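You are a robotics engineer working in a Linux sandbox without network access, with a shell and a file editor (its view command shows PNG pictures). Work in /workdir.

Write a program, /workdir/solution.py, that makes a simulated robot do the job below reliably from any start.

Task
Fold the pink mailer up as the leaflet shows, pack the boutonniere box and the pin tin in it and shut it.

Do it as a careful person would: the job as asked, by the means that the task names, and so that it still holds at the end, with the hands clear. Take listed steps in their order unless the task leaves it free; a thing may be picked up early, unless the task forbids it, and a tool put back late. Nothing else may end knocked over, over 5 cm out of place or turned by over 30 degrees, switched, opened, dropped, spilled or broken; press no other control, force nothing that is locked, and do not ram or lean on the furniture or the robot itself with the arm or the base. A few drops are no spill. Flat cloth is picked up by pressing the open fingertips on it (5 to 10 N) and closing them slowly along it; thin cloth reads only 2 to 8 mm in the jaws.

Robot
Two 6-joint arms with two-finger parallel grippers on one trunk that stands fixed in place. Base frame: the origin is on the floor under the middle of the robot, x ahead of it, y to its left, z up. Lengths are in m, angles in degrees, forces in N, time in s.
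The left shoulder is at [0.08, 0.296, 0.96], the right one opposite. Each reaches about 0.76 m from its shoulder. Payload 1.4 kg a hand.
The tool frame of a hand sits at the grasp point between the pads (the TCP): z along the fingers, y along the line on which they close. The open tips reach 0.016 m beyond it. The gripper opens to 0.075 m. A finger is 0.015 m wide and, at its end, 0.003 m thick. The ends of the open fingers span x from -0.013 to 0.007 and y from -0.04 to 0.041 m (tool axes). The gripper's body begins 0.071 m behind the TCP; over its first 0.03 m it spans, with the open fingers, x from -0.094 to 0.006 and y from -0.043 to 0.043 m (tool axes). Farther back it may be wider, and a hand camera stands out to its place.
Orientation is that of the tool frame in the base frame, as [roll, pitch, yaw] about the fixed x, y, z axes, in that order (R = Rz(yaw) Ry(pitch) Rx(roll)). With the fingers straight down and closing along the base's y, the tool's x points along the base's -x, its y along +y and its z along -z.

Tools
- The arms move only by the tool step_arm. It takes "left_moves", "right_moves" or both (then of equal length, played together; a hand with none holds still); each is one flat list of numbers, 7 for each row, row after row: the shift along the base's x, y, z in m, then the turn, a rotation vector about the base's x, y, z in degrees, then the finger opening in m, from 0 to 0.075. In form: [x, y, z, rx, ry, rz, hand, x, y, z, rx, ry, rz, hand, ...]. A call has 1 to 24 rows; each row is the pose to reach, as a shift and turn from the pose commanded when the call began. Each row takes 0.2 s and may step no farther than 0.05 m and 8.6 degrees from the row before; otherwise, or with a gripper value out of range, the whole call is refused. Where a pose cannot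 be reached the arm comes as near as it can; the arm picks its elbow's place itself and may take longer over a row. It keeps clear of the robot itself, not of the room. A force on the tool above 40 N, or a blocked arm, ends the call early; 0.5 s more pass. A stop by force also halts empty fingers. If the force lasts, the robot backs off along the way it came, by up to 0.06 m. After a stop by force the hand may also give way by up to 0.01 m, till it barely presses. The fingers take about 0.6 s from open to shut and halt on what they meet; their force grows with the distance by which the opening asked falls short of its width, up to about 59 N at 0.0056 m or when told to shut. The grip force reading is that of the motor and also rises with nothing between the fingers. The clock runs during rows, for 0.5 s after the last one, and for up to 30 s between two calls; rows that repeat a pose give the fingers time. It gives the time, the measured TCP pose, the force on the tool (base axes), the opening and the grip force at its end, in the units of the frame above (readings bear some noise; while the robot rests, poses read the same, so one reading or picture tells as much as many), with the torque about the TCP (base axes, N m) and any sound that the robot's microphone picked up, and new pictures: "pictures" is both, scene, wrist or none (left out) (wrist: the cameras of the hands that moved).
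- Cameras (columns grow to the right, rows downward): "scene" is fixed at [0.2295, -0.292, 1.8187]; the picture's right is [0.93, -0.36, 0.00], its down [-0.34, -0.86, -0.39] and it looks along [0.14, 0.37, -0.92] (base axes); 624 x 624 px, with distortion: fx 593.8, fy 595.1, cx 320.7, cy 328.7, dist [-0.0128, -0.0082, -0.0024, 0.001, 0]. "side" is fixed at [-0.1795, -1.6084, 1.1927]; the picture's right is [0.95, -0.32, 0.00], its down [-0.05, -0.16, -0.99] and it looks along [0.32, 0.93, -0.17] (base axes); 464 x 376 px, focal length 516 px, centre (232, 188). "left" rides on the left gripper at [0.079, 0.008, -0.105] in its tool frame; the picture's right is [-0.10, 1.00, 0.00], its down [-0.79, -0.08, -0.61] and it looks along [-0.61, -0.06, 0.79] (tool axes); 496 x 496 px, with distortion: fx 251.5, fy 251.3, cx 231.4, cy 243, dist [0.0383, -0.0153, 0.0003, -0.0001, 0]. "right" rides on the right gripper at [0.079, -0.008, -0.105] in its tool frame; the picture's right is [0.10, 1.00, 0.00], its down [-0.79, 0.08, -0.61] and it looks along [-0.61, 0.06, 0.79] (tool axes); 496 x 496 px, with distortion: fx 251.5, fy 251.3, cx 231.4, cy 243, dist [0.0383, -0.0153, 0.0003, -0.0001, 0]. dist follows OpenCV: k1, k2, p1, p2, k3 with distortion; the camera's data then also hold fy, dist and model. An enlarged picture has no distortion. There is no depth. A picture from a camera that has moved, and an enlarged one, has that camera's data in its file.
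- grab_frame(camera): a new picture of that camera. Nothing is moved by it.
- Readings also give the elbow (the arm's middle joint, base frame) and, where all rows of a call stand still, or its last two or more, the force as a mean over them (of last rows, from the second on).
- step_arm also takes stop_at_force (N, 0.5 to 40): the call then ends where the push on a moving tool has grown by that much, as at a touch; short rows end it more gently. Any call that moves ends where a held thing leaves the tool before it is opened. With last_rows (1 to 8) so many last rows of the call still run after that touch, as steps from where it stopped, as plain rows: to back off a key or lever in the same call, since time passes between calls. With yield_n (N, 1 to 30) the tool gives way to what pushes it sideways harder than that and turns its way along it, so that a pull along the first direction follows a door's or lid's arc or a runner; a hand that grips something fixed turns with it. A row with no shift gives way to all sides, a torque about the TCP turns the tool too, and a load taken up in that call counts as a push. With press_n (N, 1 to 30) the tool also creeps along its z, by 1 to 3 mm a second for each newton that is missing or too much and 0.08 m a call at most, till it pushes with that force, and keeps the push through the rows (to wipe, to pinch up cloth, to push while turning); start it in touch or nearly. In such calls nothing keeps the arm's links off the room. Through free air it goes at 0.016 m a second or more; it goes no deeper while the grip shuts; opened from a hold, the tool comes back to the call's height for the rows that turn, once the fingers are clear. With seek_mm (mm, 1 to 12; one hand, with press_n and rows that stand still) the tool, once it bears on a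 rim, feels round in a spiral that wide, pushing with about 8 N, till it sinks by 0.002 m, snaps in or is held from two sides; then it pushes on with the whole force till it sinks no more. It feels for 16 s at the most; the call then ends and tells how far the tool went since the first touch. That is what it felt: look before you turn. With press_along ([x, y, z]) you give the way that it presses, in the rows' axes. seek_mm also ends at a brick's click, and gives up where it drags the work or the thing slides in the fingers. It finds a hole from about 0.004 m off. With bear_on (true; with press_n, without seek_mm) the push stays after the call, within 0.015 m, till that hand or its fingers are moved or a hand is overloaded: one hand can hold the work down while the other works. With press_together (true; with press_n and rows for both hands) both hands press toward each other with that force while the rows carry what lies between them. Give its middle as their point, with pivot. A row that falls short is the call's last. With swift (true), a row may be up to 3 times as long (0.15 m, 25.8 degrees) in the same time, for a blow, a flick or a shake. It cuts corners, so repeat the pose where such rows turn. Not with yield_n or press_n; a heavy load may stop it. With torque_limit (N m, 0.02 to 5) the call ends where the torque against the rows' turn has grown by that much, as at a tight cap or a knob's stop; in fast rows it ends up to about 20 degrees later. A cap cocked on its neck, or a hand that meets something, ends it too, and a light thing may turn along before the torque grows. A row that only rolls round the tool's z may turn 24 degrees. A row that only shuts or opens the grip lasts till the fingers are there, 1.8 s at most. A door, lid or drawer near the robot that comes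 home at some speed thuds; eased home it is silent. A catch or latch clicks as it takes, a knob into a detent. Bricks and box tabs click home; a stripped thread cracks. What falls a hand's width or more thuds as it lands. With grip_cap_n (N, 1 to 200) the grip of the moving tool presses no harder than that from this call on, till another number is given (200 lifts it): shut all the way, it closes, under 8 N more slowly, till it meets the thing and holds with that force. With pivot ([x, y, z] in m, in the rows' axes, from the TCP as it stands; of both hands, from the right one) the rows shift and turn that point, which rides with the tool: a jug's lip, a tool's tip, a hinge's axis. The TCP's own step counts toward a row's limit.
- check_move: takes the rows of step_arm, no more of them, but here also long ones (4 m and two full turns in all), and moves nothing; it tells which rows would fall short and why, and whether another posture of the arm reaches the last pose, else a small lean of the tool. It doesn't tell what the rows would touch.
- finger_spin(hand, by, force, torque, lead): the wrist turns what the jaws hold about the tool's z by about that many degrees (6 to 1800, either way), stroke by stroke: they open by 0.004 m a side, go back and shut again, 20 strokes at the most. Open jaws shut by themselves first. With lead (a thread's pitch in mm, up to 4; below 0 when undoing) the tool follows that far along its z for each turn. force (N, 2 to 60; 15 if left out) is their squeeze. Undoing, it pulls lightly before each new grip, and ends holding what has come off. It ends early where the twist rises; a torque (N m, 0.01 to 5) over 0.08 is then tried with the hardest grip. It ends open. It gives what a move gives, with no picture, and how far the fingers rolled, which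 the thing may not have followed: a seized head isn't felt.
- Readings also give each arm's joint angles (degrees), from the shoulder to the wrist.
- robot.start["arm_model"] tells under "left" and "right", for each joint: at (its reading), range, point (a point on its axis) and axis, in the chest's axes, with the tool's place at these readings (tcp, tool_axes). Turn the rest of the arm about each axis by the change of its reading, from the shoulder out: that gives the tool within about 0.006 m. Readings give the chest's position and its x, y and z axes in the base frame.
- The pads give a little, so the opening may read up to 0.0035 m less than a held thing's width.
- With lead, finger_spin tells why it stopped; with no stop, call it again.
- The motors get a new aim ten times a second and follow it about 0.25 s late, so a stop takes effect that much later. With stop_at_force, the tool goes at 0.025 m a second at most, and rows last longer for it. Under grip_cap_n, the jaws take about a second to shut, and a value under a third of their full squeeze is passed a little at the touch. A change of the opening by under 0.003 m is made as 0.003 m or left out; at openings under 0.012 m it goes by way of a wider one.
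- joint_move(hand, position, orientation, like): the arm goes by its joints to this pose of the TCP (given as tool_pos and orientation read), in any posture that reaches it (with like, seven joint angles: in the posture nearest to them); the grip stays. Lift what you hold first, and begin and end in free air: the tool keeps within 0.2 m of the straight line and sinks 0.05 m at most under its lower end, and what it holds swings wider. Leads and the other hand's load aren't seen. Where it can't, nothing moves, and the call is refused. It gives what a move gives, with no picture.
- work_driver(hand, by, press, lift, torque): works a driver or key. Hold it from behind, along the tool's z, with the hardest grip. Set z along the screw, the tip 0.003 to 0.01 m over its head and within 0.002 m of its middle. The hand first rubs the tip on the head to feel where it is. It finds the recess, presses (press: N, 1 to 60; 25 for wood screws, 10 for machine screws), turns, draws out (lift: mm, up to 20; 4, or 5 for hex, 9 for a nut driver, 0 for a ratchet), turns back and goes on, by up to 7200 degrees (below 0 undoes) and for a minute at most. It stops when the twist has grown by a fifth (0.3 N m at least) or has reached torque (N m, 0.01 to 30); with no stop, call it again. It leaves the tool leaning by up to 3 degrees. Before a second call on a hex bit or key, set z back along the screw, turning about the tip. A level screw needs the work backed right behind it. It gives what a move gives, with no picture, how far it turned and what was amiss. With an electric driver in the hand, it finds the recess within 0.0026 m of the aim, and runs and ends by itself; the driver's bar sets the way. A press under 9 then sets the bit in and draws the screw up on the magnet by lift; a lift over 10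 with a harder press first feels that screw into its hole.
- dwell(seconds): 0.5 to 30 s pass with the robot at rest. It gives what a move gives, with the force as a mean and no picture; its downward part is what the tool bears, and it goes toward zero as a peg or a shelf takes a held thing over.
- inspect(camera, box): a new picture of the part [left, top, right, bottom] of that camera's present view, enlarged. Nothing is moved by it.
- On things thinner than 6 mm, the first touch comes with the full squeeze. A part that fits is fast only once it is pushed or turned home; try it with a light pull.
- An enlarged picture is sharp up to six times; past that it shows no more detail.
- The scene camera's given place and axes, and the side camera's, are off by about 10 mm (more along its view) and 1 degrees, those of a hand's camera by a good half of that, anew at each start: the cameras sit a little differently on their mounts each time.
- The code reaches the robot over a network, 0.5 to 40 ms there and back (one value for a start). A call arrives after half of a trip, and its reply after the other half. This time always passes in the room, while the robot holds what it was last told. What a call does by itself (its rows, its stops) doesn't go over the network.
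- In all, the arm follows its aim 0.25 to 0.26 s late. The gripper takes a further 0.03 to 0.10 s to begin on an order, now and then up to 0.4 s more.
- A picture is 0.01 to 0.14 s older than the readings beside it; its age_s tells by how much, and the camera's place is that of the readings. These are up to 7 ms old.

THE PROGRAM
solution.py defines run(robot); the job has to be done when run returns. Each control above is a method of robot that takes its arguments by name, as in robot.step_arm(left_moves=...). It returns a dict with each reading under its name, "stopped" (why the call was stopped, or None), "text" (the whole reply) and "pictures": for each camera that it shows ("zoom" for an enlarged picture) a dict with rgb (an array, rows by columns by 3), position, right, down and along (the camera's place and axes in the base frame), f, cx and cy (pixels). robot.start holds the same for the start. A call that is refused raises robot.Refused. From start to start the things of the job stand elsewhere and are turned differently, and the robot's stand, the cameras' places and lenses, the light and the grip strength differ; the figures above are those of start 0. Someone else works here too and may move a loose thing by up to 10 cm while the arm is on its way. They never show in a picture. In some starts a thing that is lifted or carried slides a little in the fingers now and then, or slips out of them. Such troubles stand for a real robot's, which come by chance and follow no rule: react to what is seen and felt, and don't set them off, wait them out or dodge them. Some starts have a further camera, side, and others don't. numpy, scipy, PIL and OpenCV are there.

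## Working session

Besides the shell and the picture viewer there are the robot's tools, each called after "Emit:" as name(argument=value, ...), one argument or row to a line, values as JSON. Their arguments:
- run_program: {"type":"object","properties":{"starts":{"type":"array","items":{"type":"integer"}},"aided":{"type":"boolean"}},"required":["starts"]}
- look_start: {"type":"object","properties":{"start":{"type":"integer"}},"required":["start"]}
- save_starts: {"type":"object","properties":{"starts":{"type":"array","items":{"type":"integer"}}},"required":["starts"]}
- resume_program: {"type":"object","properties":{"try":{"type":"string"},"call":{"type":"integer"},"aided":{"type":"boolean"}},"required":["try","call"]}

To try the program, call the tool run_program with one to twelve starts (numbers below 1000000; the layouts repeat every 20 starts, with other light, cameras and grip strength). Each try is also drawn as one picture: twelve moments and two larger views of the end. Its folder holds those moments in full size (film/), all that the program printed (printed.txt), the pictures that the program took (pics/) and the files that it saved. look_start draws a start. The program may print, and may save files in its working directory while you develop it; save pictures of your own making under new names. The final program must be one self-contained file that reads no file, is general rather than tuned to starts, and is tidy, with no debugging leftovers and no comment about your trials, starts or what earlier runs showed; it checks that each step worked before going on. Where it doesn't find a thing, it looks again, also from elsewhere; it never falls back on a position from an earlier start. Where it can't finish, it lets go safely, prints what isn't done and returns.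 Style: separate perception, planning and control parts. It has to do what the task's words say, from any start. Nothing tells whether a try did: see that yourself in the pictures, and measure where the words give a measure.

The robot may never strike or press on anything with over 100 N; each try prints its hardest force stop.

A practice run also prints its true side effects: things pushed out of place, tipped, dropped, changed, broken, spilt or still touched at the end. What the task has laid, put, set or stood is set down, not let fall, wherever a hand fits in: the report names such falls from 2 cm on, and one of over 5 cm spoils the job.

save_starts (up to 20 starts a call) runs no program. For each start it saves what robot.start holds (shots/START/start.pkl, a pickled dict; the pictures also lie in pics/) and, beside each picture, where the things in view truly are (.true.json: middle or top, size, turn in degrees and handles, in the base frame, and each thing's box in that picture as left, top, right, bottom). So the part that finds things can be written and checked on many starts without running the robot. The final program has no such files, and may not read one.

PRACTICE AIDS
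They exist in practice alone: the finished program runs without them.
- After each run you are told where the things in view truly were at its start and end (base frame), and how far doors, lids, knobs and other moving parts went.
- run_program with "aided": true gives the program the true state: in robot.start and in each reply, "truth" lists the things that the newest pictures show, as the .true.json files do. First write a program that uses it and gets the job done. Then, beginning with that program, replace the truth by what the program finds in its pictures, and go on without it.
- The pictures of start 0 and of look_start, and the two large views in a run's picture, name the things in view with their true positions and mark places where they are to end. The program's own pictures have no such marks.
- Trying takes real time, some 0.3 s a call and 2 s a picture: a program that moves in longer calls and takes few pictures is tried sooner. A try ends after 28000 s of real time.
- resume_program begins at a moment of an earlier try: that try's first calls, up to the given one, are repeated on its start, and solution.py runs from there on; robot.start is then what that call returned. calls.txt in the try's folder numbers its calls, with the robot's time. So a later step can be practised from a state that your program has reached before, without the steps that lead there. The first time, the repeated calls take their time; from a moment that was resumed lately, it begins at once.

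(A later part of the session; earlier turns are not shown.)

```bash
cd /workdir; cat src/a_models.py
```

```text
"""Fold the pink mailer, pack the boutonniere box and the pin tin in it, and shut it.

Parts: models (card, hand, arm), perception (one filter over cameras, arms and hinges),
planning (room, grasps, fingertip paths), control (arm motion) and the job's steps.
Lengths are in mm and angles in degrees; metres appear only where the robot is called.
"""
import re
from contextlib import contextmanager
from copy import copy
from typing import NamedTuple

import cv2
import numpy as np

# ======================================================================================
# Models
# ======================================================================================

TABLE = 730.0
LEFT, RIGHT = "left", "right"
SIDE = {LEFT: 1, RIGHT: -1}
OTHER = {LEFT: RIGHT, RIGHT: LEFT}
UP = np.array([0.0, 0.0, 1.0])
DOWN = np.diag([-1.0, 1.0, -1.0])
TIP = 16.0
OPEN = 75.0


def vec(*values):
    return np.array(values, float)


def norm(v, axis=None):
    return np.linalg.norm(v, axis=axis)


def rotation(v):
    return cv2.Rodrigues(np.radians(np.asarray(v, float)))[0]


def rotvec(R):
    return np.degrees(cv2.Rodrigues(R)[0].ravel())


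def rx(a):
    return rotation([a, 0, 0])


def ry(a):
    return rotation([0, a, 0])


def rz(a):
    return rotation([0, 0, a])


def wrap(a, period=360.0):
    return (a + period / 2) % period - period / 2


def blend(table, u):
    """The row of a table at the fractional index u."""
    return [np.interp(u, range(len(table)), column) for column in zip(*table)]


def jaws_across(hand, back=0, out=0):
    """Jaws close along Y; the hand leans back toward the robot and out to its own side."""
    return rx(-out * SIDE[hand]) @ ry(-back) @ DOWN


def jaws_along(hand, out=0, back=0):
    """Jaws close along X with the camera outboard; the hand leans out and back."""
    return ry(-back) @ rx(-out * SIDE[hand]) @ rz(-90 * SIDE[hand]) @ DOWN


# The card, in the mailer's frame: origin under the middle of the base, X toward the lid.
# F front wall, B back wall, L lid, K tuck; with l or r before them: FE and BE ears,
# O outer wall, T wall top, I inner wall, W wing. Each: parent, hinge point, way out, outline.
CARD = 3.0


def _panels():
    def whole(half):
        return half + [(x, -y) for x, y in half[::-1]]

    panels = {
        "base": (None, (0, 0), (1, 0), whole([(56.4, 88.3), (-56.4, 88.3)])),
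        "F": ("base", (-56.4, 0), (-1, 0), whole([(-56.4, 85), (-121, 85)])),
        "B": ("base", (56.4, 0), (1, 0), whole([(56.4, 85), (121.9, 85)])),
        "L": ("B", (121.9, 0), (1, 0), whole([(121.9, 77.3), (231.8, 77.3)])),
        "K": ("L", (231.8, 0), (1, 0),
              whole([(231.8, 72.4), (270, 72.4), (280, 69.7), (287.3, 62.4), (290, 52.4)])),
    }
    ear = [(59.2, 85), (119.2, 85), (117.3, 112), (103, 137), (63.3, 137), (59.2, 133)]
    flaps = [
        ("FE", "F", 85, [(-x, y) for x, y in ear]),
        ("BE", "B", 85, ear),
        ("O", "base", 88.3, [(57.7, 88.3), (57.7, 153.3), (-57.7, 153.3), (-57.7, 88.3)]),
        ("T", "O", 153.3, [(53.6, 153.3), (53.6, 160.3), (-53.6, 160.3), (-53.6, 153.3)]),
        ("I", "T", 160.3, [(53.6, 160.3), (50.6, 222.2), (-50.6, 222.2), (-53.6, 160.3)]),
        ("W", "L", 77.3, [(224.5, 77.3), (204.5, 132.8), (170.5, 132.8), (146.5, 115.8),
                          (136.7, 105.3), (129.6, 94.7), (125.8, 84.3), (124.5, 77.3)]),
    ]
    for hand, s in SIDE.items():
        for name, parent, y, outline in flaps:
            parent = parent if parent in panels else hand[0] + parent
            panels[hand[0] + name] = (parent, (0, y * s), (0, s), [(a, b * s) for a, b in outline])
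    return panels


PANELS = _panels()
NAMES = list(PANELS)
HINGES = NAMES[1:]
PIVOT = {k: vec(*p[1], CARD / 2) for k, p in PANELS.items()}
AXIS = {k: np.cross([*p[2], 0], UP) for k, p in PANELS.items()}


def lineage(name):
    return [] if name == "base" else lineage(PANELS[name][0]) + [name]


def panel_frame(angles, name):
    """Rotation and shift that take a panel from the flat blank to its folded place."""
    R, t = np.eye(3), np.zeros(3)
    for k in lineage(name):
        fold = rotation(AXIS[k] * angles.get(k, 0))
        R, t = R @ fold, t + R @ (PIVOT[k] - fold @ PIVOT[k])
    return R, t


def on_panel(angles, name, point):
    R, t = panel_frame(angles, name)
    return np.asarray(point, float) @ R.T + t


def outside(angles, name):
    """The normal of the face that lies on the table in the blank."""
    return -panel_frame(angles, name)[0][:, 2]


def face_points(name, spacing=12.0):
    """A grid of points that lies well inside a panel of the flat blank."""
    corners = np.array(PANELS[name][3], np.float32)
    low, high = corners.min(0) + 4, corners.max(0) - 3
    grid = np.mgrid[low[0]:high[0]:spacing, low[1]:high[1]:spacing].reshape(2, -1).T
    inside = [(*p, CARD / 2) for p in grid if cv2.pointPolygonTest(corners, tuple(p), True) > 3]
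    return np.array(inside, float).reshape(-1, 3)


def to_world(pose, points):
    """Points given in the frame of something that lies on the table at x, y and a heading."""
    return np.asarray(points, float) @ rz(pose[2]).T + [pose[0], pose[1], TABLE]


def to_local(pose, points):
    return (np.asarray(points, float) - [pose[0], pose[1], TABLE]) @ rz(pose[2])


def corner_points(name):
    return np.array([(*corner, CARD / 2) for corner in PANELS[name][3]], float)


CARD_POINTS = {name: np.vstack([face_points(name), corner_points(name)]) for name in NAMES}


def card_points(pose, angles):
    return to_world(pose, np.vstack([on_panel(angles, name, CARD_POINTS[name]) for name in NAMES]))


class Thing(NamedTuple):
    """Something to pack: its size, how high above its foot it is held, and where it goes."""
    name: str
    length: float
    width: float
    height: float
    hold: float
    packer: str
    berth: tuple

    @property
    def round(self):
        return self.length == self.width

    def rim(self, grow=0.0):
        """Points round its foot, with their outward normals."""
        if self.round:
            out = np.array([rz(a)[:, 0] for a in range(0, 360, 12)])
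            return out * (self.width / 2 + grow), out
        a, b = self.length / 2 + grow, self.width / 2 + grow
        rows = [(u * a, s * b, 0, 0, s, 0) for s in (1, -1) for u in np.linspace(-0.92, 0.92, 14)]
        rows += [(s * a, u * b, 0, s, 0, 0) for s in (1, -1) for u in np.linspace(-0.85, 0.85, 8)]
        return np.hsplit(np.array(rows, float), 2)


BOX = Thing("boutonniere box", 90, 46, 24, 11, RIGHT, (3, -27))
TIN = Thing("pin tin", 48, 48, 18, 7, LEFT, (0, 28))


def hand_points(width):
    """Points on the gripper, its camera and the wrist, in tool axes from between the tips."""
    points = []
    for d in (0, 8, 16, 28, 40, 49, 58, 70):
        flare = np.interp(d, [0, 40, 58], [6, 46, 94])
        y = width / 2 + np.interp(d, [0, 28, 70], [2, 7, 25])
        points += [(x, s * y, -d) for x in np.linspace(-flare, 6, int(flare / 15) + 2) for s in (1, -1)]
    points += [(x, y, -d) for d in (80, 105) for x in (-94, -60, -27, 6) for y in (-42, 0, 42)]
    points += [(-44 + 36 * np.cos(a), 36 * np.sin(a), -d)
               for d in range(130, 261, 32) for a in np.arange(6) * np.pi / 3]
    points += [(x, y, -d) for x in (65, 105) for y in (-20, 20) for d in (118, 152)]
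    return np.array(points, float)


class Chain:
    """Kinematics of one arm, from the robot's own description."""

    MOVING = [0, 1, 3, 4, 5, 6]
    STIFFNESS = vec(280, 380, 280, 19, 15, 10)
    MASSES = vec(1.2, 1.0, 0.4, 0.4, 0.6)

    def __init__(self, start, hand):
        model = start["arm_model"][hand]
        chest = vec(*start["chest position"]) * 1000
        self.rest = np.array(model["at"])[self.MOVING]
        self.limits = np.array(model["range"])[self.MOVING]
        self.points = np.array(model["point"])[self.MOVING] * 1000 + chest
        axes = np.array(model["axis"])[self.MOVING]
        self.axes = axes / norm(axes, 1)[:, None]
        self.tcp = np.array(model["tcp"]) * 1000 + chest
        self.tool = rotation(rotvec(np.array(model["tool_axes"], float).T))

    def forward(self, q):
        """The tool's place and axes, and each joint's point and axis."""
        R, t, points, axes = np.eye(3), np.zeros(3), [], []
        for point, axis, angle in zip(self.points, self.axes, q - self.rest):
            points.append(R @ point + t)
            axes.append(R @ axis)
            step = rotation(axis * angle)
            R, t = R @ step, t + R @ (point - step @ point)
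        return R @ self.tcp + t, R @ self.tool, np.array(points), np.array(axes)

    def inverse(self, p, R, q=None):
        """Joint angles for a pose, and what is left of the error."""
        if q is None:
            reach = p - self.points[1]
            q = vec(-np.degrees(np.arctan2(reach[1], reach[0])), 50, 70, 60, 90, 0)
        for _ in range(40):
            here, axes_here, points, axes = self.forward(q)
            error = np.r_[p - here, 200 * np.radians(rotvec(R @ axes_here.T))]
            if norm(error) < 0.2:
                break
            J = np.vstack([np.cross(axes, here - points).T, 200 * axes.T])
            step = np.degrees(np.linalg.solve(J.T @ J + 10 * np.eye(6), J.T @ error))
            q = np.clip(q + step * min(1, 20 / np.abs(step).max()), *self.limits.T)
        return q, norm(error)

    def weight(self, q):
        """Gravity's torque on each joint in N m."""
        p, R, points, axes = self.forward(q)
        centres = np.vstack([(points[1:4] + points[2:5]) / 2, points[5], p + R @ [-40, 0, -100]])
        levers = np.cross(centres[None] - points[:, None], -9.8e-3 * UP)
        borne = np.arange(5)[None] >= np.arange(6)[:, None] - 1
        return np.einsum("jk,jkc,jc->j", borne * self.MASSES, levers, axes)

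    def shifted(self, q, change, p, R):
        """The pose p, R as it moves when the joints change."""
        p0, R0 = self.forward(q)[:2]
        p1, R1 = self.forward(q + change)[:2]
        return p + p1 - p0, R1 @ R0.T @ R

    def give(self, q, point, force):
        """How far the soft joints must be aimed past q to push with a force at a point."""
        points, axes = self.forward(q)[2:]
        return np.degrees(np.cross(axes, point - points) @ force / 1000 / self.STIFFNESS)
```

```bash
cd /workdir; cat src/b_percept.py
```

```text
from a_models import *

# ======================================================================================
# Perception
# ======================================================================================


def read_arm(reply, hand):
    """Joint angles, TCP and tool axes as the motors report them."""
    roll, pitch, yaw = reply[hand + "_orientation"]
    return (np.array(reply[hand + "_joint angles"])[Chain.MOVING],
            np.array(reply[hand + "_tool_pos"]) * 1000, rz(yaw) @ ry(pitch) @ rx(roll))


def sample(image, uv):
    uv = np.asarray(uv, np.float32)
    grid = uv if uv.ndim == 3 else uv[:, None]
    values = cv2.remap(image, grid[..., 0], grid[..., 1], cv2.INTER_LINEAR)
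    return values if uv.ndim == 3 else values[:, 0]


class View:
    """One picture with its lens, its colour classes and the readings beside it."""

    def __init__(self, camera, picture, reply):
        self.hand = camera if camera in SIDE else None
        self.arm = read_arm(reply, camera) if self.hand else None
        self.width = reply[camera + "_width"] * 1000 if self.hand else None
        self.given = (np.array(picture["position"]) * 1000,
                      rotation(rotvec(np.array([picture[k] for k in ("right", "down", "along")], float).T)))
        self.position, self.axes = self.given
        self.focal = vec(picture["f"], picture.get("fy", picture["f"]))
        self.centre = vec(picture["cx"], picture["cy"])
        self.distortion = picture.get("dist", [0] * 5)
        self.size = vec(*picture["rgb"].shape[1::-1])
        self.rgb = cv2.GaussianBlur(picture["rgb"].astype(np.float32), (0, 0), 0.7)
        r, g, b = cv2.split(self.rgb)
        total = r + g + b + 30
        self.magenta = r + b - 2 * g
        self.pink = np.clip((self.magenta / total - 0.035) / 0.08, 0, 1)
        self.wood = np.clip(((g - b) / total - 0.035) / 0.04, 0, 1) * (1 - self.pink)
        known = self.pink + self.wood > 0.7
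        self.light = total / (np.median(total[known]) if known.any() else total.mean())
        plain = np.clip(1 - 1.5 * (self.pink + self.wood), 0, 1)
        self.robot = plain * np.clip((0.72 - self.light) / 0.1, 0, 1) if self.hand else plain
        table = self.wood > 0.7 if (self.wood > 0.7).any() else total > 0
        self.blue = (b + 10) / (np.median(b[table]) + 10)
        self.warm = np.clip(1 + ((r - g) / total - np.median(((r - g) / total)[table])) / 0.08, -0.3, 1.1)
        self.white = np.clip((self.blue - 1.25) / 0.35, 0, 1) * (1 - self.pink)

    def carried(self, reply):
        """This view's lens at the place to which the hand has since carried it."""
        view = copy(self)
        if self.hand:
            view.arm = read_arm(reply, self.hand)
            turn = view.arm[2] @ self.arm[2].T
            view.given = view.arm[1] + turn @ (self.given[0] - self.arm[1]), turn @ self.given[1]
        return view

    def local(self, points):
        return (np.atleast_2d(points) - self.position) @ self.axes

    def project(self, points):
        """Pixels of points; those behind the camera or far off its axis land outside."""
        d = self.local(points)
        x, y = (d[:, :2] / np.maximum(d[:, 2:], 1e-3)).clip(-2, 2).T
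        k1, k2, p1, p2, k3 = self.distortion
        r = np.minimum(x * x + y * y, 3)
        gain = 1 + r * (k1 + r * (k2 + r * k3))
        bent = np.c_[x * gain + 2 * p1 * x * y + p2 * (r + 2 * x * x),
                     y * gain + p1 * (r + 2 * y * y) + 2 * p2 * x * y]
        return self.centre + self.focal * bent

    def holds(self, uv, border=3):
        return ((uv > border) & (uv < self.size - 1 - border)).all(-1)

    def pull(self, points, normals):
        """How each point's pixel moves along its normal per mm of the point's motion."""
        d = self.local(points)
        n = normals * self.focal / d[:, 2:]
        return np.c_[n, -(n * d[:, :2]).sum(1) / d[:, 2]] @ self.axes.T

    def from_above(self, image, xs, ys, z=TABLE):
        """An image resampled on a level grid; rows follow x and columns y."""
        grid = np.stack(np.broadcast_arrays(xs[:, None], ys[None], z), -1)
        return sample(image, self.project(grid.reshape(-1, 3)).reshape(len(xs), len(ys), 2))

    def cast(self, points, z=TABLE):
        """Where the rays through points meet a level plane."""
        rays = points - self.position
        return (self.position + rays * ((z - self.position[2]) / rays[:, 2:]))[:, :2]


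class Outline:
    """Sample points on the card's cut edges and folds, and which of them a camera sees."""

    SPACING = 4.5

    def __init__(self):
        rows, self.bounds = [], []
        for index, (name, (parent, _, _, corners)) in enumerate(PANELS.items()):
            a = np.array(corners, float)
            b = np.roll(a, -1, 0)
            out = (b - a)[:, ::-1] * [1, -1] / norm(b - a, 1)[:, None]
            out *= np.sign(((a - a.mean(0)) * out).sum(1))[:, None]
            self.bounds.append((out, (a * out).sum(1)))
            children = [k for k in HINGES if PANELS[k][0] == name]
            for p, q, n in zip(a, b, out):
                fold = parent is not None and self._along(name, p, q)
                if any(self._along(k, p, q) for k in children):
                    continue
                count = int((norm(q - p) - 3) / self.SPACING)
                for u in (np.arange(count) + 1) / (count + 1):
                    point = p + (q - p) * u
                    if not self._irregular(name, point):
                        rows.append((*point, CARD / 2, *n, 0, index, fold))
        rows = np.array(rows, float)
        self.points, self.out = rows[:, :3], rows[:, 3:6]
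        self.panel, self.fold = rows[:, 6].astype(int), rows[:, 7] > 0
        self.parent = np.array([NAMES.index(PANELS[k][0] or "base") for k in NAMES])[self.panel]
        self.moved_by = np.array([[h in lineage(k) for h in HINGES] for k in NAMES])

    @staticmethod
    def _along(hinge, p, q):
        return all(abs((c - PIVOT[hinge][:2]) @ PANELS[hinge][2]) < 0.1 for c in (p, q))

    @staticmethod
    def _irregular(name, point):
        """The thumb notch and the tabs, which the convex outlines leave out."""
        x, y = np.abs(point)
        return (name == "F" and x > 120 and y < 14) or (name[-1] == "I" and y > 222 and 17 < x < 43)

    def _hits(self, frames, eye, points, skip, margin):
        """For each ray from the eye through a point: the nearest panel hit, as a part of the way."""
        nearest = np.full(len(points), np.inf)
        for index, ((R, t), (normals, offsets)) in enumerate(zip(frames, self.bounds)):
            start, rays = (eye - t) @ R, (points - eye) @ R
            for z in (0.0, CARD):
                part = (z - start[2]) / np.where(np.abs(rays[:, 2]) < 1e-6, 1e-6, rays[:, 2])
                flat = start[:2] + part[:, None] * rays[:, :2]
                inside = (flat @ normals.T < offsets + margin).all(1) & (part > 0)
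                inside &= (skip != index).all(0)
                nearest = np.where(inside, np.minimum(nearest, part), nearest)
        return nearest

    def edges(self, frames, view, panels=None):
        """Where the picture should step from pink to not pink: points, pixels, the way of the
        step, the width of the cut edge beyond it in pixels, and each point's panel."""
        pick = np.ones(len(self.panel), bool) if panels is None else np.isin(self.panel, panels)
        panel, parent, fold = self.panel[pick], self.parent[pick], self.fold[pick]
        Rs, ts = (np.array(part) for part in zip(*frames))
        mid = np.einsum("nij,nj->ni", Rs[panel], self.points[pick]) + ts[panel]
        out, up = np.einsum("nij,nj->ni", Rs[panel], self.out[pick]), Rs[panel, :, 2]
        to_eye = view.position - mid
        distance = norm(to_eye, 1)
        scale = view.focal[0] / distance
        across = np.cross(np.cross(out, up), to_eye)
        across /= norm(across, 1)[:, None] + 1e-9
        face, cut = (up * to_eye).sum(1), (out * to_eye).sum(1)
        across *= np.sign((across * out).sum(1) + 1e-9)[:, None]
        band = CARD * np.abs((across * up).sum(1)) * scale * (cut > 0) * ~fold
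        face_seen = np.abs((across * out).sum(1)) * scale > 0.06
        half = np.sign(face)[:, None] * up * CARD / 2
        rounds = fold & (face * (Rs[parent, :, 2] * to_eye).sum(1) < 0)

        near = np.where(fold[:, None], mid + across * CARD / 2, mid + half)
        far = mid - half
        skip = np.array([panel, np.where(fold, parent, panel)])
        hidden = self._hits(frames, view.position, near, skip, 1.5) < 1 - 5 / distance
        beyond = np.where((band > 0)[:, None], far, near) + across * (1.5 / scale)[:, None]
        backed = self._hits(frames, view.position, beyond, skip, 0.0)
        hidden |= backed < 1 - 5 / distance
        backed = np.isfinite(backed)
        first = ~hidden & face_seen & (~fold | rounds) & ((band > 1.2) | ~backed)
        second = ~hidden & (band > 1.8) & backed

        points = np.vstack([near[first], far[second]])
        ways = np.vstack([across[first], -across[second]])
        along = np.cross(out, up)
        uv = view.project(points)
        tangent = view.project(points + np.vstack([along[first], along[second]])) - uv
        normals = tangent[:, ::-1] * [1, -1] / (norm(tangent, 1)[:, None] + 1e-9)
        normals *= np.sign(((view.project(points + ways) - uv) * normals).sum(1))[:, None]
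        keep = view.holds(uv) & (view.local(points)[:, 2] > 40)
        keep &= norm(tangent, 1) > 0.25 * np.r_[scale[first], scale[second]]
        found = points, uv, normals, np.r_[band[first], band[second]], np.r_[panel[first], panel[second]]
        return [part[keep] for part in found]


def find_steps(view, uv, normals, band, reach):
    """Search along each normal for a step from pink; gives offsets and whether one was found."""
    offsets = np.arange(-np.ceil(reach.max()) - 3, np.ceil(reach.max()) + 3.1, 0.5)
    line = uv[:, None] + normals[:, None] * offsets[None, :, None]
    pink, magenta = sample(view.pink, line), sample(view.magenta, line)
    offsets, line = offsets[6:-6], line[:, 6:-6]
    inner = (pink[:, :-12] + pink[:, 2:-10] + pink[:, 4:-8]) / 3
    outer = np.minimum(pink[:, 8:-4], pink[:, 10:-2])
    slope = (magenta[:, 5:-7] - magenta[:, 7:-5]) / (np.abs(magenta[:, 2:-10]) + 12)
    past = line + normals[:, None] * (band[:, None, None] + 4)
    valid = (inner > 0.6) & (outer < 0.6) & (sample(view.robot, past) < 0.5) & view.holds(line)
    ratio = offsets[None] / reach[:, None]
    score = np.where(valid & (np.abs(ratio) <= 1), (inner - outer) * slope.clip(0, 0.8) * (1 - 0.5 * ratio ** 2), 0)
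    best = score.argmax(1).clip(1, len(offsets) - 2)
    rows = np.arange(len(best))
    a, b, c = (slope[rows, best + i] for i in (-1, 0, 1))
    fine = np.where(2 * b > a + c, 0.25 * (c - a) / np.maximum(2 * b - a - c, 1e-6), 0).clip(-0.5, 0.5)
    return offsets[best] + fine, score[rows, best] > 0.06


def find_fingertip(view, uv, radius=20, zoom=4):
    """The top of the dark finger near a pixel, if it stands out from what is behind it."""
    u, v = np.round(uv).astype(int)
    patch = cv2.resize(view.light[v - radius:v + 2 * radius, u - radius:u + radius], None,
                       fx=zoom, fy=zoom, interpolation=cv2.INTER_CUBIC)
    dark, bright = np.percentile(patch[-10 * zoom:], 15), np.median(patch[:zoom * radius])
    labels = cv2.connectedComponents((patch < (dark + bright) / 2).astype(np.uint8))[1]
    if bright < 1.4 * dark or not labels[-1].any():
        return None
    rows, columns = np.nonzero(labels == np.bincount(labels[-1][labels[-1] > 0]).argmax())
    if rows.min() == 0:
        return None
    column = columns[rows < rows.min() + 2 * zoom].mean()
    return vec(u - radius + (column + 0.5) / zoom - 0.5, v - radius + rows.min() / zoom - 0.5)


class Belief:
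    """Iterated Kalman filter over the mailer's pose and hinges, the scene camera's pose and,
    for each arm, its camera mount, joint offsets, sag, footing and a local remainder."""

    POSE, HINGE, SCENE = slice(0, 3), slice(3, 19), slice(19, 25)
    ARM = {LEFT: 25, RIGHT: 55}
    LOCAL = vec(0.7, 0.7, 0.7, 0.18, 0.18, 0.18)

    def __init__(self, chains):
        self.chains, self.outline, self.faces = chains, Outline(), [face_points(k) for k in NAMES]
        arm = np.r_[[4] * 3, [0.6] * 3, [1.7] * 6, [0.3, 0.3, 0.3, 0.6, 0.6, 0.6], [3] * 3, [0.4] * 3, self.LOCAL]
        spread = np.r_[50, 50, 20, [0.05] * 16, [10] * 3, [0.8] * 3, arm, arm]
        self.x, self.P = np.zeros(len(spread)), np.diag(spread ** 2)
        self.seen_at = {hand: chain.rest for hand, chain in chains.items()}

    def clone(self):
        twin = copy(self)
        twin.adopt(self)
        return twin

    def adopt(self, other):
        self.x, self.P, self.seen_at = other.x.copy(), other.P.copy(), dict(other.seen_at)

    # ---- what is believed

    @property
    def angles(self):
        return dict(zip(HINGES, self.x[self.HINGE]))

    @property
    def pose(self):
        return self.x[self.POSE].copy()

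    def frames(self, x):
        angles, heading, origin = dict(zip(HINGES, x[self.HINGE])), rz(x[2]), vec(x[0], x[1], TABLE)
        return [(heading @ R, origin + heading @ t) for R, t in (panel_frame(angles, k) for k in NAMES)]

    def _parts(self, hand, x):
        return x[self.ARM[hand]:self.ARM[hand] + 30].reshape(5, 6)

    def _nearness(self, hand, q):
        return np.exp(-norm(q - self.seen_at[hand]) / 40)

    def true_tool(self, hand, q, p, R, x=None):
        """Where the tool really is when the motors read q, p and R."""
        chain = self.chains[hand]
        _, offsets, sag, footing, local = self._parts(hand, self.x if x is None else x)
        p, R = chain.shifted(q, offsets + sag * chain.weight(q), p, R)
        local = local * self._nearness(hand, q)
        lean = rotation(footing[3:])
        p = chain.points[0] + lean @ (p - chain.points[0]) + footing[:3] + local[:3]
        return p, rotation(local[3:]) @ lean @ R

    def place(self, view, x=None):
        """Give a view its believed pose; returns how that pose (shift, turn in rad) follows the state."""
        x = self.x if x is None else x
        position, axes = view.given
        G, radian = np.zeros((6, len(x))), np.pi / 180
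        if view.hand is None:
            view.position, view.axes = position + x[self.SCENE][:3], rotation(x[self.SCENE][3:]) @ axes
            G[:, self.SCENE] = np.diag([1, 1, 1, radian, radian, radian])
            return G
        q, p, R = view.arm
        chain, mount = self.chains[view.hand], self._parts(view.hand, x)[0]
        tool, tool_axes = self.true_tool(view.hand, q, p, R, x)
        view.position = tool + tool_axes @ (R.T @ (position - p) + mount[:3])
        view.axes = tool_axes @ rotation(mount[3:]) @ R.T @ axes

        def turns(about, spin):
            return np.vstack([np.cross(spin, view.position - about).T, spin.T]) * radian

        def shifts(ways):
            return np.vstack([ways, np.zeros((3, 3))])
< truncated lines 299-342 >
...nts, uv, normals, band, panel = self.outline.edges(frames, view, panels)
        pull = view.pull(points, normals)
        J = -np.hstack([pull, np.cross(points - view.position, pull)]) @ G
        J[:, :2] += pull[:, :2]
        J[:, 2] += np.radians(np.cross(points - [x[0], x[1], 0], pull)[:, 2])
        for i, (hinge, (R, t)) in enumerate(zip(HINGES, frames[1:])):
            lever = np.cross(points - R @ PIVOT[hinge] - t, pull) @ (R @ AXIS[hinge])
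            J[:, 3 + i] += np.radians(lever) * self.outline.moved_by[panel, i]
        return uv, normals, band, J, norm(pull, 1)

    def see(self, view, loaded=False, panels=None):
        """Fit the card's edges in a view. Returns the share of the expected edges that was
        found; a fit that finds too few is dropped."""
        if view.hand:
            self._renew_local(view, loaded, 0.0 if loaded else 0.9 * self._nearness(view.hand, view.arm[0]))
        information, x, P = np.linalg.inv(self.P), self.x.copy(), self.P
        share, widest = 0.0, None
        for step in range(8):
            uv, normals, band, J, scale = self._model(view, x, panels)
            if len(uv) < 12:
                share = 0.0
                break
            doubt = np.sqrt(np.einsum("ni,ij,nj->n", J, self.P, J)).clip(0, 20)
            reach = np.maximum(2.6 * doubt * 0.6 ** step, 2.5 + 0.6 * scale)
            widest = reach.max() / (2.5 + 0.6 * scale.max())
            offsets, found = find_steps(view, uv, normals, band, reach)
            noise, dx = np.hypot(0.35, 0.3 * scale), np.zeros(len(x))
            for tighten in (1, 0.6, 0.35, 0.2):
                tolerance = np.maximum(reach * tighten * 0.6, 1.3 * noise)
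                weight = found / (1 + ((offsets - J @ dx) / tolerance) ** 2) ** 2
                weight /= 8 * np.maximum(noise, tolerance / 3) ** 2
                P = np.linalg.inv(information + J.T @ (J * weight[:, None]))
                dx = P @ (J.T @ (weight * offsets) - information @ (x - self.x))
            x += dx
            good = found & (np.abs(offsets - J @ dx) < 2.5 * noise)
            free = sample(view.robot, uv + normals * (band[:, None] + 4)) < 0.5
            share = good.sum() / max((free | good).sum(), 20)
            if widest <= 1 and np.abs(J @ dx).max() < 1.5:
                break
        if share > 0.4:
            self.x, self.P = x, (P + P.T) / 2
        self.place(view)
        if loaded:
            self._renew_local(view, False, 0.0)
        return share

    def _support(self, views, x, names):
        """How strongly the views show the named panels where the state x puts them."""
        frames, panels, support = self.frames(x), [NAMES.index(k) for k in names], 0.0
        faces = np.vstack([self.faces[i] @ frames[i][0].T + frames[i][1] for i in panels])
        for view in views:
            points, uv, normals, band, _ = self.outline.edges(frames, view, panels)
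            if len(uv):
                reach = 1.5 + 2.2 * norm(view.pull(points, normals), 1)
                offsets, found = find_steps(view, uv, normals, band, reach)
                free = sample(view.robot, uv + normals * (band[:, None] + 4)) < 0.5
                support += (found * (1 - 0.6 * (offsets / reach) ** 2)).sum() - 0.3 * (free & ~found).sum()
            uv = view.project(faces)
            uv = uv[view.holds(uv)]
            if len(uv):
                support -= 1.5 * (sample(view.pink, uv) + sample(view.robot, uv) < 0.35).sum()
        return support

    def update(self, views, doubtful):
        """Take in views of the mailer. Each doubtful hinge is first tried at all the angles
        that it may have, so that the fit starts near the right one. Returns the views' shares."""
        if doubtful:
            trial = self.clone()
            firm = [i for i, k in enumerate(NAMES) if not set(lineage(k)) & set(doubtful)]
            for view in views:
                trial.see(view, panels=firm)
            for view in views:
                trial.place(view)
            for hinge in sorted(doubtful, key=HINGES.index):
                index, (low, high) = 3 + HINGES.index(hinge), doubtful[hinge]
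                names = [k for k in NAMES if [h for h in lineage(k) if h in doubtful][-1:] == [hinge]]
                angles, scores = np.arange(low, high + 1, 2.0), []
                for trial.x[index] in angles:
                    surprise = abs(trial.x[index] - self.x[index]) / self.spread(hinge)
                    scores.append(trial._support(views, trial.x, names) - 1.5 * min(surprise, 4))
                trial.x[index] = angles[np.argmax(scores)]
                self.expect(hinge, trial.x[index], 3)
        return [self.see(view) for view in views]

    def see_fingertips(self, views):
        """Tie a hand's camera to its fingers, from views with the jaws open."""
        hand, errors = views[0].hand, []
        for view in views:
            self.place(view)
            tool, axes = self.true_tool(hand, *view.arm)
            tips = tool + np.array([(6, s * (view.width / 2 + 1.2), TIP) for s in (-1, 1)]) @ axes.T
            expected = view.project(tips)
            found = [find_fingertip(view, uv) for uv in expected]
            errors.append([np.full(2, np.nan) if f is None else f - e for f, e in zip(found, expected)])
        errors = np.array(errors).reshape(len(views), 4)
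        if np.isnan(errors).all(0).any():
            return False
        tips = tips.repeat(2, 0)
        pull = view.pull(tips, np.tile(np.eye(2), (2, 1)))
        J = np.zeros((4, len(self.x)))
        J[:, self.ARM[hand]:self.ARM[hand] + 6] = -np.hstack(
            [pull @ axes, np.radians(np.cross(tips - view.position, pull)) @ axes])
        gain = self.P @ J.T @ np.linalg.inv(J @ self.P @ J.T + 0.35 ** 2 * np.eye(4))
        self.x, self.P = self.x + gain @ np.nanmedian(errors, 0), self.P - gain @ J @ self.P
        return True

    def search(self, view, turns):
        """Find the mailer anywhere on the table by its silhouette, at the headings given.
        Returns its pose and how much of the silhouette is pink."""
        self.place(view)
        cell, half = 4.0, 85
        xs, ys = np.arange(-200, 1100, cell), np.arange(-650, 800, cell)
        evidence = view.from_above(view.pink - view.wood, xs, ys)
        best = (-np.inf, None)
        for heading in turns:
            x = self.x.copy()
            x[2] = heading
            shape = np.zeros((2 * half + 1, 2 * half + 1), np.float32)
            for (R, t), panel in zip(self.frames(x), PANELS.values()):
                corners = view.cast(np.array([(*c, CARD) for c in panel[3]]) @ R.T + t)
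                cells = ((corners - x[:2]) / cell + half)[:, ::-1]
                cv2.fillConvexPoly(shape, np.round(cells * 16).astype(np.int32), 1.0, shift=4)
            _, score, _, (j, i) = cv2.minMaxLoc(cv2.matchTemplate(evidence, shape, cv2.TM_CCORR))
            if score / shape.sum() > best[0]:
                best = (score / shape.sum(), vec(xs[i + half], ys[j + half], heading))
        return best[1], best[0]


def find_thing(view, thing, middle, span, floor=0.0):
    """Look for the box or the tin within span of a place, on the table or on the mailer's floor.
    Returns its x, y and yaw, or None."""
    cell, half = 2.0, 17 if thing.round else 33
    xs, ys = (np.arange(c - r - half * cell, c + r + half * cell, cell) for c, r in zip(middle, span))
    white, warm, light, ground = (
        view.from_above(image, xs, ys, TABLE + floor + thing.height)
        for image in (view.white, view.warm, view.light, view.pink if floor else view.wood))
    grid, best = np.moveaxis(np.mgrid[-half:half + 1, -half:half + 1], 0, -1) * cell, (0.0, None)

    def mean(image, mask):
        return cv2.matchTemplate(image, (mask / mask.sum()).astype(np.float32), cv2.TM_CCORR)

    def likeness(image, pattern):
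        return cv2.matchTemplate(image, pattern.astype(np.float32), cv2.TM_CCOEFF_NORMED).clip(0, 1)

    for yaw in [0] if thing.round else range(-90, 90, 6):
        if thing.round:
            out = norm(grid, 2) - thing.width / 2
            match = likeness(warm, out > 0) * likeness(light, np.interp(out, [-5, -2, 2], [0, 1.3, 0.8]))
            match = np.sqrt(match) * (1 - mean(warm.clip(0, 1), out < -4))
        else:
            out = (np.abs(grid @ rz(yaw)[:2, :2]) - [thing.length / 2, thing.width / 2]).max(2)
            match = mean(white, out < -2) - mean(white, (out > 3) & (out < 12))
        match *= 0.3 + 0.7 * mean(ground, (out > 6) & (out < 16))
        _, score, _, (j, i) = cv2.minMaxLoc(match)
        if score > best[0]:
            best = (score, vec(xs[i + half], ys[j + half], yaw))
    find_thing.score = best[0]
    need = 0.4 if view.hand or floor else 0.48 if thing.round else 0.6
    return fit_thing(view, thing, best[1], floor) if best[0] > need else None


def fit_thing(view, thing, pose, floor):
    """Refine a thing's place on the steps in brightness at its edges."""
    if thing.round:
        (outer, out), inner = thing.rim(), thing.rim(-3.5)[0]
        points, ways = np.vstack([outer, inner]) + thing.height * UP, np.vstack([out, -out])
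    else:
        rim, out = thing.rim()
        seen = ((to_local(pose, view.position) - rim) * out).sum(1) > 60
        points, ways = np.vstack([rim + thing.height * UP, rim[seen]]), np.vstack([out, out[seen]])
    for step in (3.0, 1.5, 0.5):
        tries = [pose + step * vec(i, j, k) for i in range(-3, 4) for j in range(-3, 4)
                 for k in ([0] if thing.round else (-1, 0, 1))]
        sides = [view.project(np.vstack([to_world(p, points + ways * d + floor * UP) for p in tries]))
                 for d in (-1 - step / 2, 1 + step / 2)]
        bright, dim = (sample(view.blue, uv) for uv in sides)
        pose = tries[(bright - dim).clip(-0.2, 0.8).reshape(len(tries), -1).sum(1).argmax()]
    return pose


class Room:
    """A map of the table from the scene camera. Wherever a ray ends on bare wood, it is free."""

    CELL, LOW, HIGH = 4.0, vec(0, -560), vec(960, 720)
    TALLEST = 165.0

    def __init__(self, view, covers):
        """covers: convex sets of points for what lies on the table and is known already."""
        self.view = view
        self.xs, self.ys = (np.arange(low, high, self.CELL) for low, high in zip(self.LOW, self.HIGH))
        bare = (view.from_above(view.wood, self.xs, self.ys) > 0.3).astype(np.uint8)
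        for points in covers:
            self.paint(bare, view.cast(points), 10)
        bare = cv2.morphologyEx(bare, cv2.MORPH_CLOSE, np.ones((3, 3), np.uint8))
        bare = cv2.morphologyEx(bare, cv2.MORPH_OPEN, np.ones((3, 3), np.uint8))
        _, labels, stats, _ = cv2.connectedComponentsWithStats(bare)
        self.bare = labels == 1 + stats[1:, cv2.CC_STAT_AREA].argmax()
        self.right = np.median(self.ys[self.bare[self.bare.sum(1) > 100].argmax(1)])
        self.front = np.median(self.xs[self.bare[:, self.bare.sum(0) > 60].argmax(0)])
        beyond = (self.xs[:, None] < self.front + 20) | (self.ys[None] < self.right + 20)
        self.distance = self.distances(self.bare | beyond)

    def distances(self, free):
        """Signed distance of each cell from what is not free."""
        inside, outside_ = (cv2.distanceTransform(m.astype(np.uint8), cv2.DIST_L2, 5) for m in (free, ~free))
        return (inside - outside_) * self.CELL

    def paint(self, grid, points, grow=0.0):
        cells = np.round((points[:, :2] - self.LOW) / self.CELL).astype(np.int32)[:, ::-1]
        hull = cv2.convexHull(np.ascontiguousarray(cells))
        cv2.fillConvexPoly(grid, hull, 1)
        cv2.polylines(grid, [hull], True, 1, max(1, int(2 * grow / self.CELL)))

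    def read(self, grid, points):
        cells = np.round((points[..., :2] - self.LOW) / self.CELL).astype(int).clip(0, np.array(grid.shape) - 1)
        return grid[cells[..., 0], cells[..., 1]]

    def clearance(self, points):
        """How far points stay from the rack, the flowers, the leaflet and all that is unseen."""
        seen = self.read(self.distance, self.view.cast(points))
        below = self.read(self.distance, points - np.outer(points[:, 2] - TABLE, [0.2, 0, 0]))
        above = np.where(points[:, 1] > 330, points[:, 2] - TABLE - self.TALLEST, -np.inf)
        return np.maximum(np.maximum(seen, below), above)


class Eyes:
    """Takes pictures and hands them to the belief."""

    def __init__(self, robot, belief):
        self.robot, self.belief, self.fixed = robot, belief, set()
        self.lenses = {name: View(name, robot.start["pictures"][name], robot.start) for name in ("scene", *SIDE)}

    def whole(self, camera):
        reply = self.robot.grab_frame(camera=camera)
        view = View(camera, reply["pictures"][camera], reply)
        self.belief.place(view)
        return view

    def close(self, camera, points, reply):
        """A picture that is enlarged round some points, as far as that gains anything."""
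        lens = self.lenses[camera].carried(reply)
        self.belief.place(lens)
        uv, size = lens.project(points).clip(0, lens.size), lens.size.min()
        half = max(np.ptp(uv, axis=0).max() * 0.55 + 14, size / 10)
        if half > 0.4 * size:
            return self.whole(camera)
        u, v = ((uv.min(0) + uv.max(0)) / 2).clip(half, lens.size - half)
        reply = self.robot.inspect(camera=camera, box=[int(u - half), int(v - half), int(u + half), int(v + half)])
        view = View(camera, reply["pictures"]["zoom"], reply)
        self.belief.place(view)
        return view

    def look(self, reply, cameras, shift, doubts):
        """Bring the belief up to date. shift: how far the mailer may have slid; doubts: for
        hinges that were worked, the angle expected and the lowest and highest possible.
        If the pictures do not fit, the mailer is sought afresh. Returns the views."""
        belief, angles = self.belief, self.belief.angles
        loose = [k for k in HINGES if k not in self.fixed and any(abs(angles[j]) > 4 for j in lineage(k))]
        belief.loosen(shift, shift / 2, **dict.fromkeys(loose, 0.5 + min(shift, 2) / 2))
        for hinge, (angle, low, high) in doubts.items():
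            belief.expect(hinge, angle, (high - low) / 8)
        ranges, prior = {k: doubt[1:] for k, doubt in doubts.items()}, belief.clone()
        views = [self.close(camera, card_points(belief.pose, belief.angles), reply) for camera in cameras]
        shares = belief.update(views, ranges)
        if shares[0] < (0.3 if views[0].hand else 0.5):
            scene, hands = self.whole("scene"), [view for view in views if view.hand]
            fresh = prior.clone()
            fresh.expect_pose(fresh.search(scene, prior.pose[2] + np.arange(-40, 41, 4))[0], 10, 4)
            gain = fresh.update([scene, *hands], ranges)[0] - belief.clone().see(scene)
            if gain > 0.15:
                belief.adopt(fresh)
        for view in views:
            belief.place(view)
        return views
```

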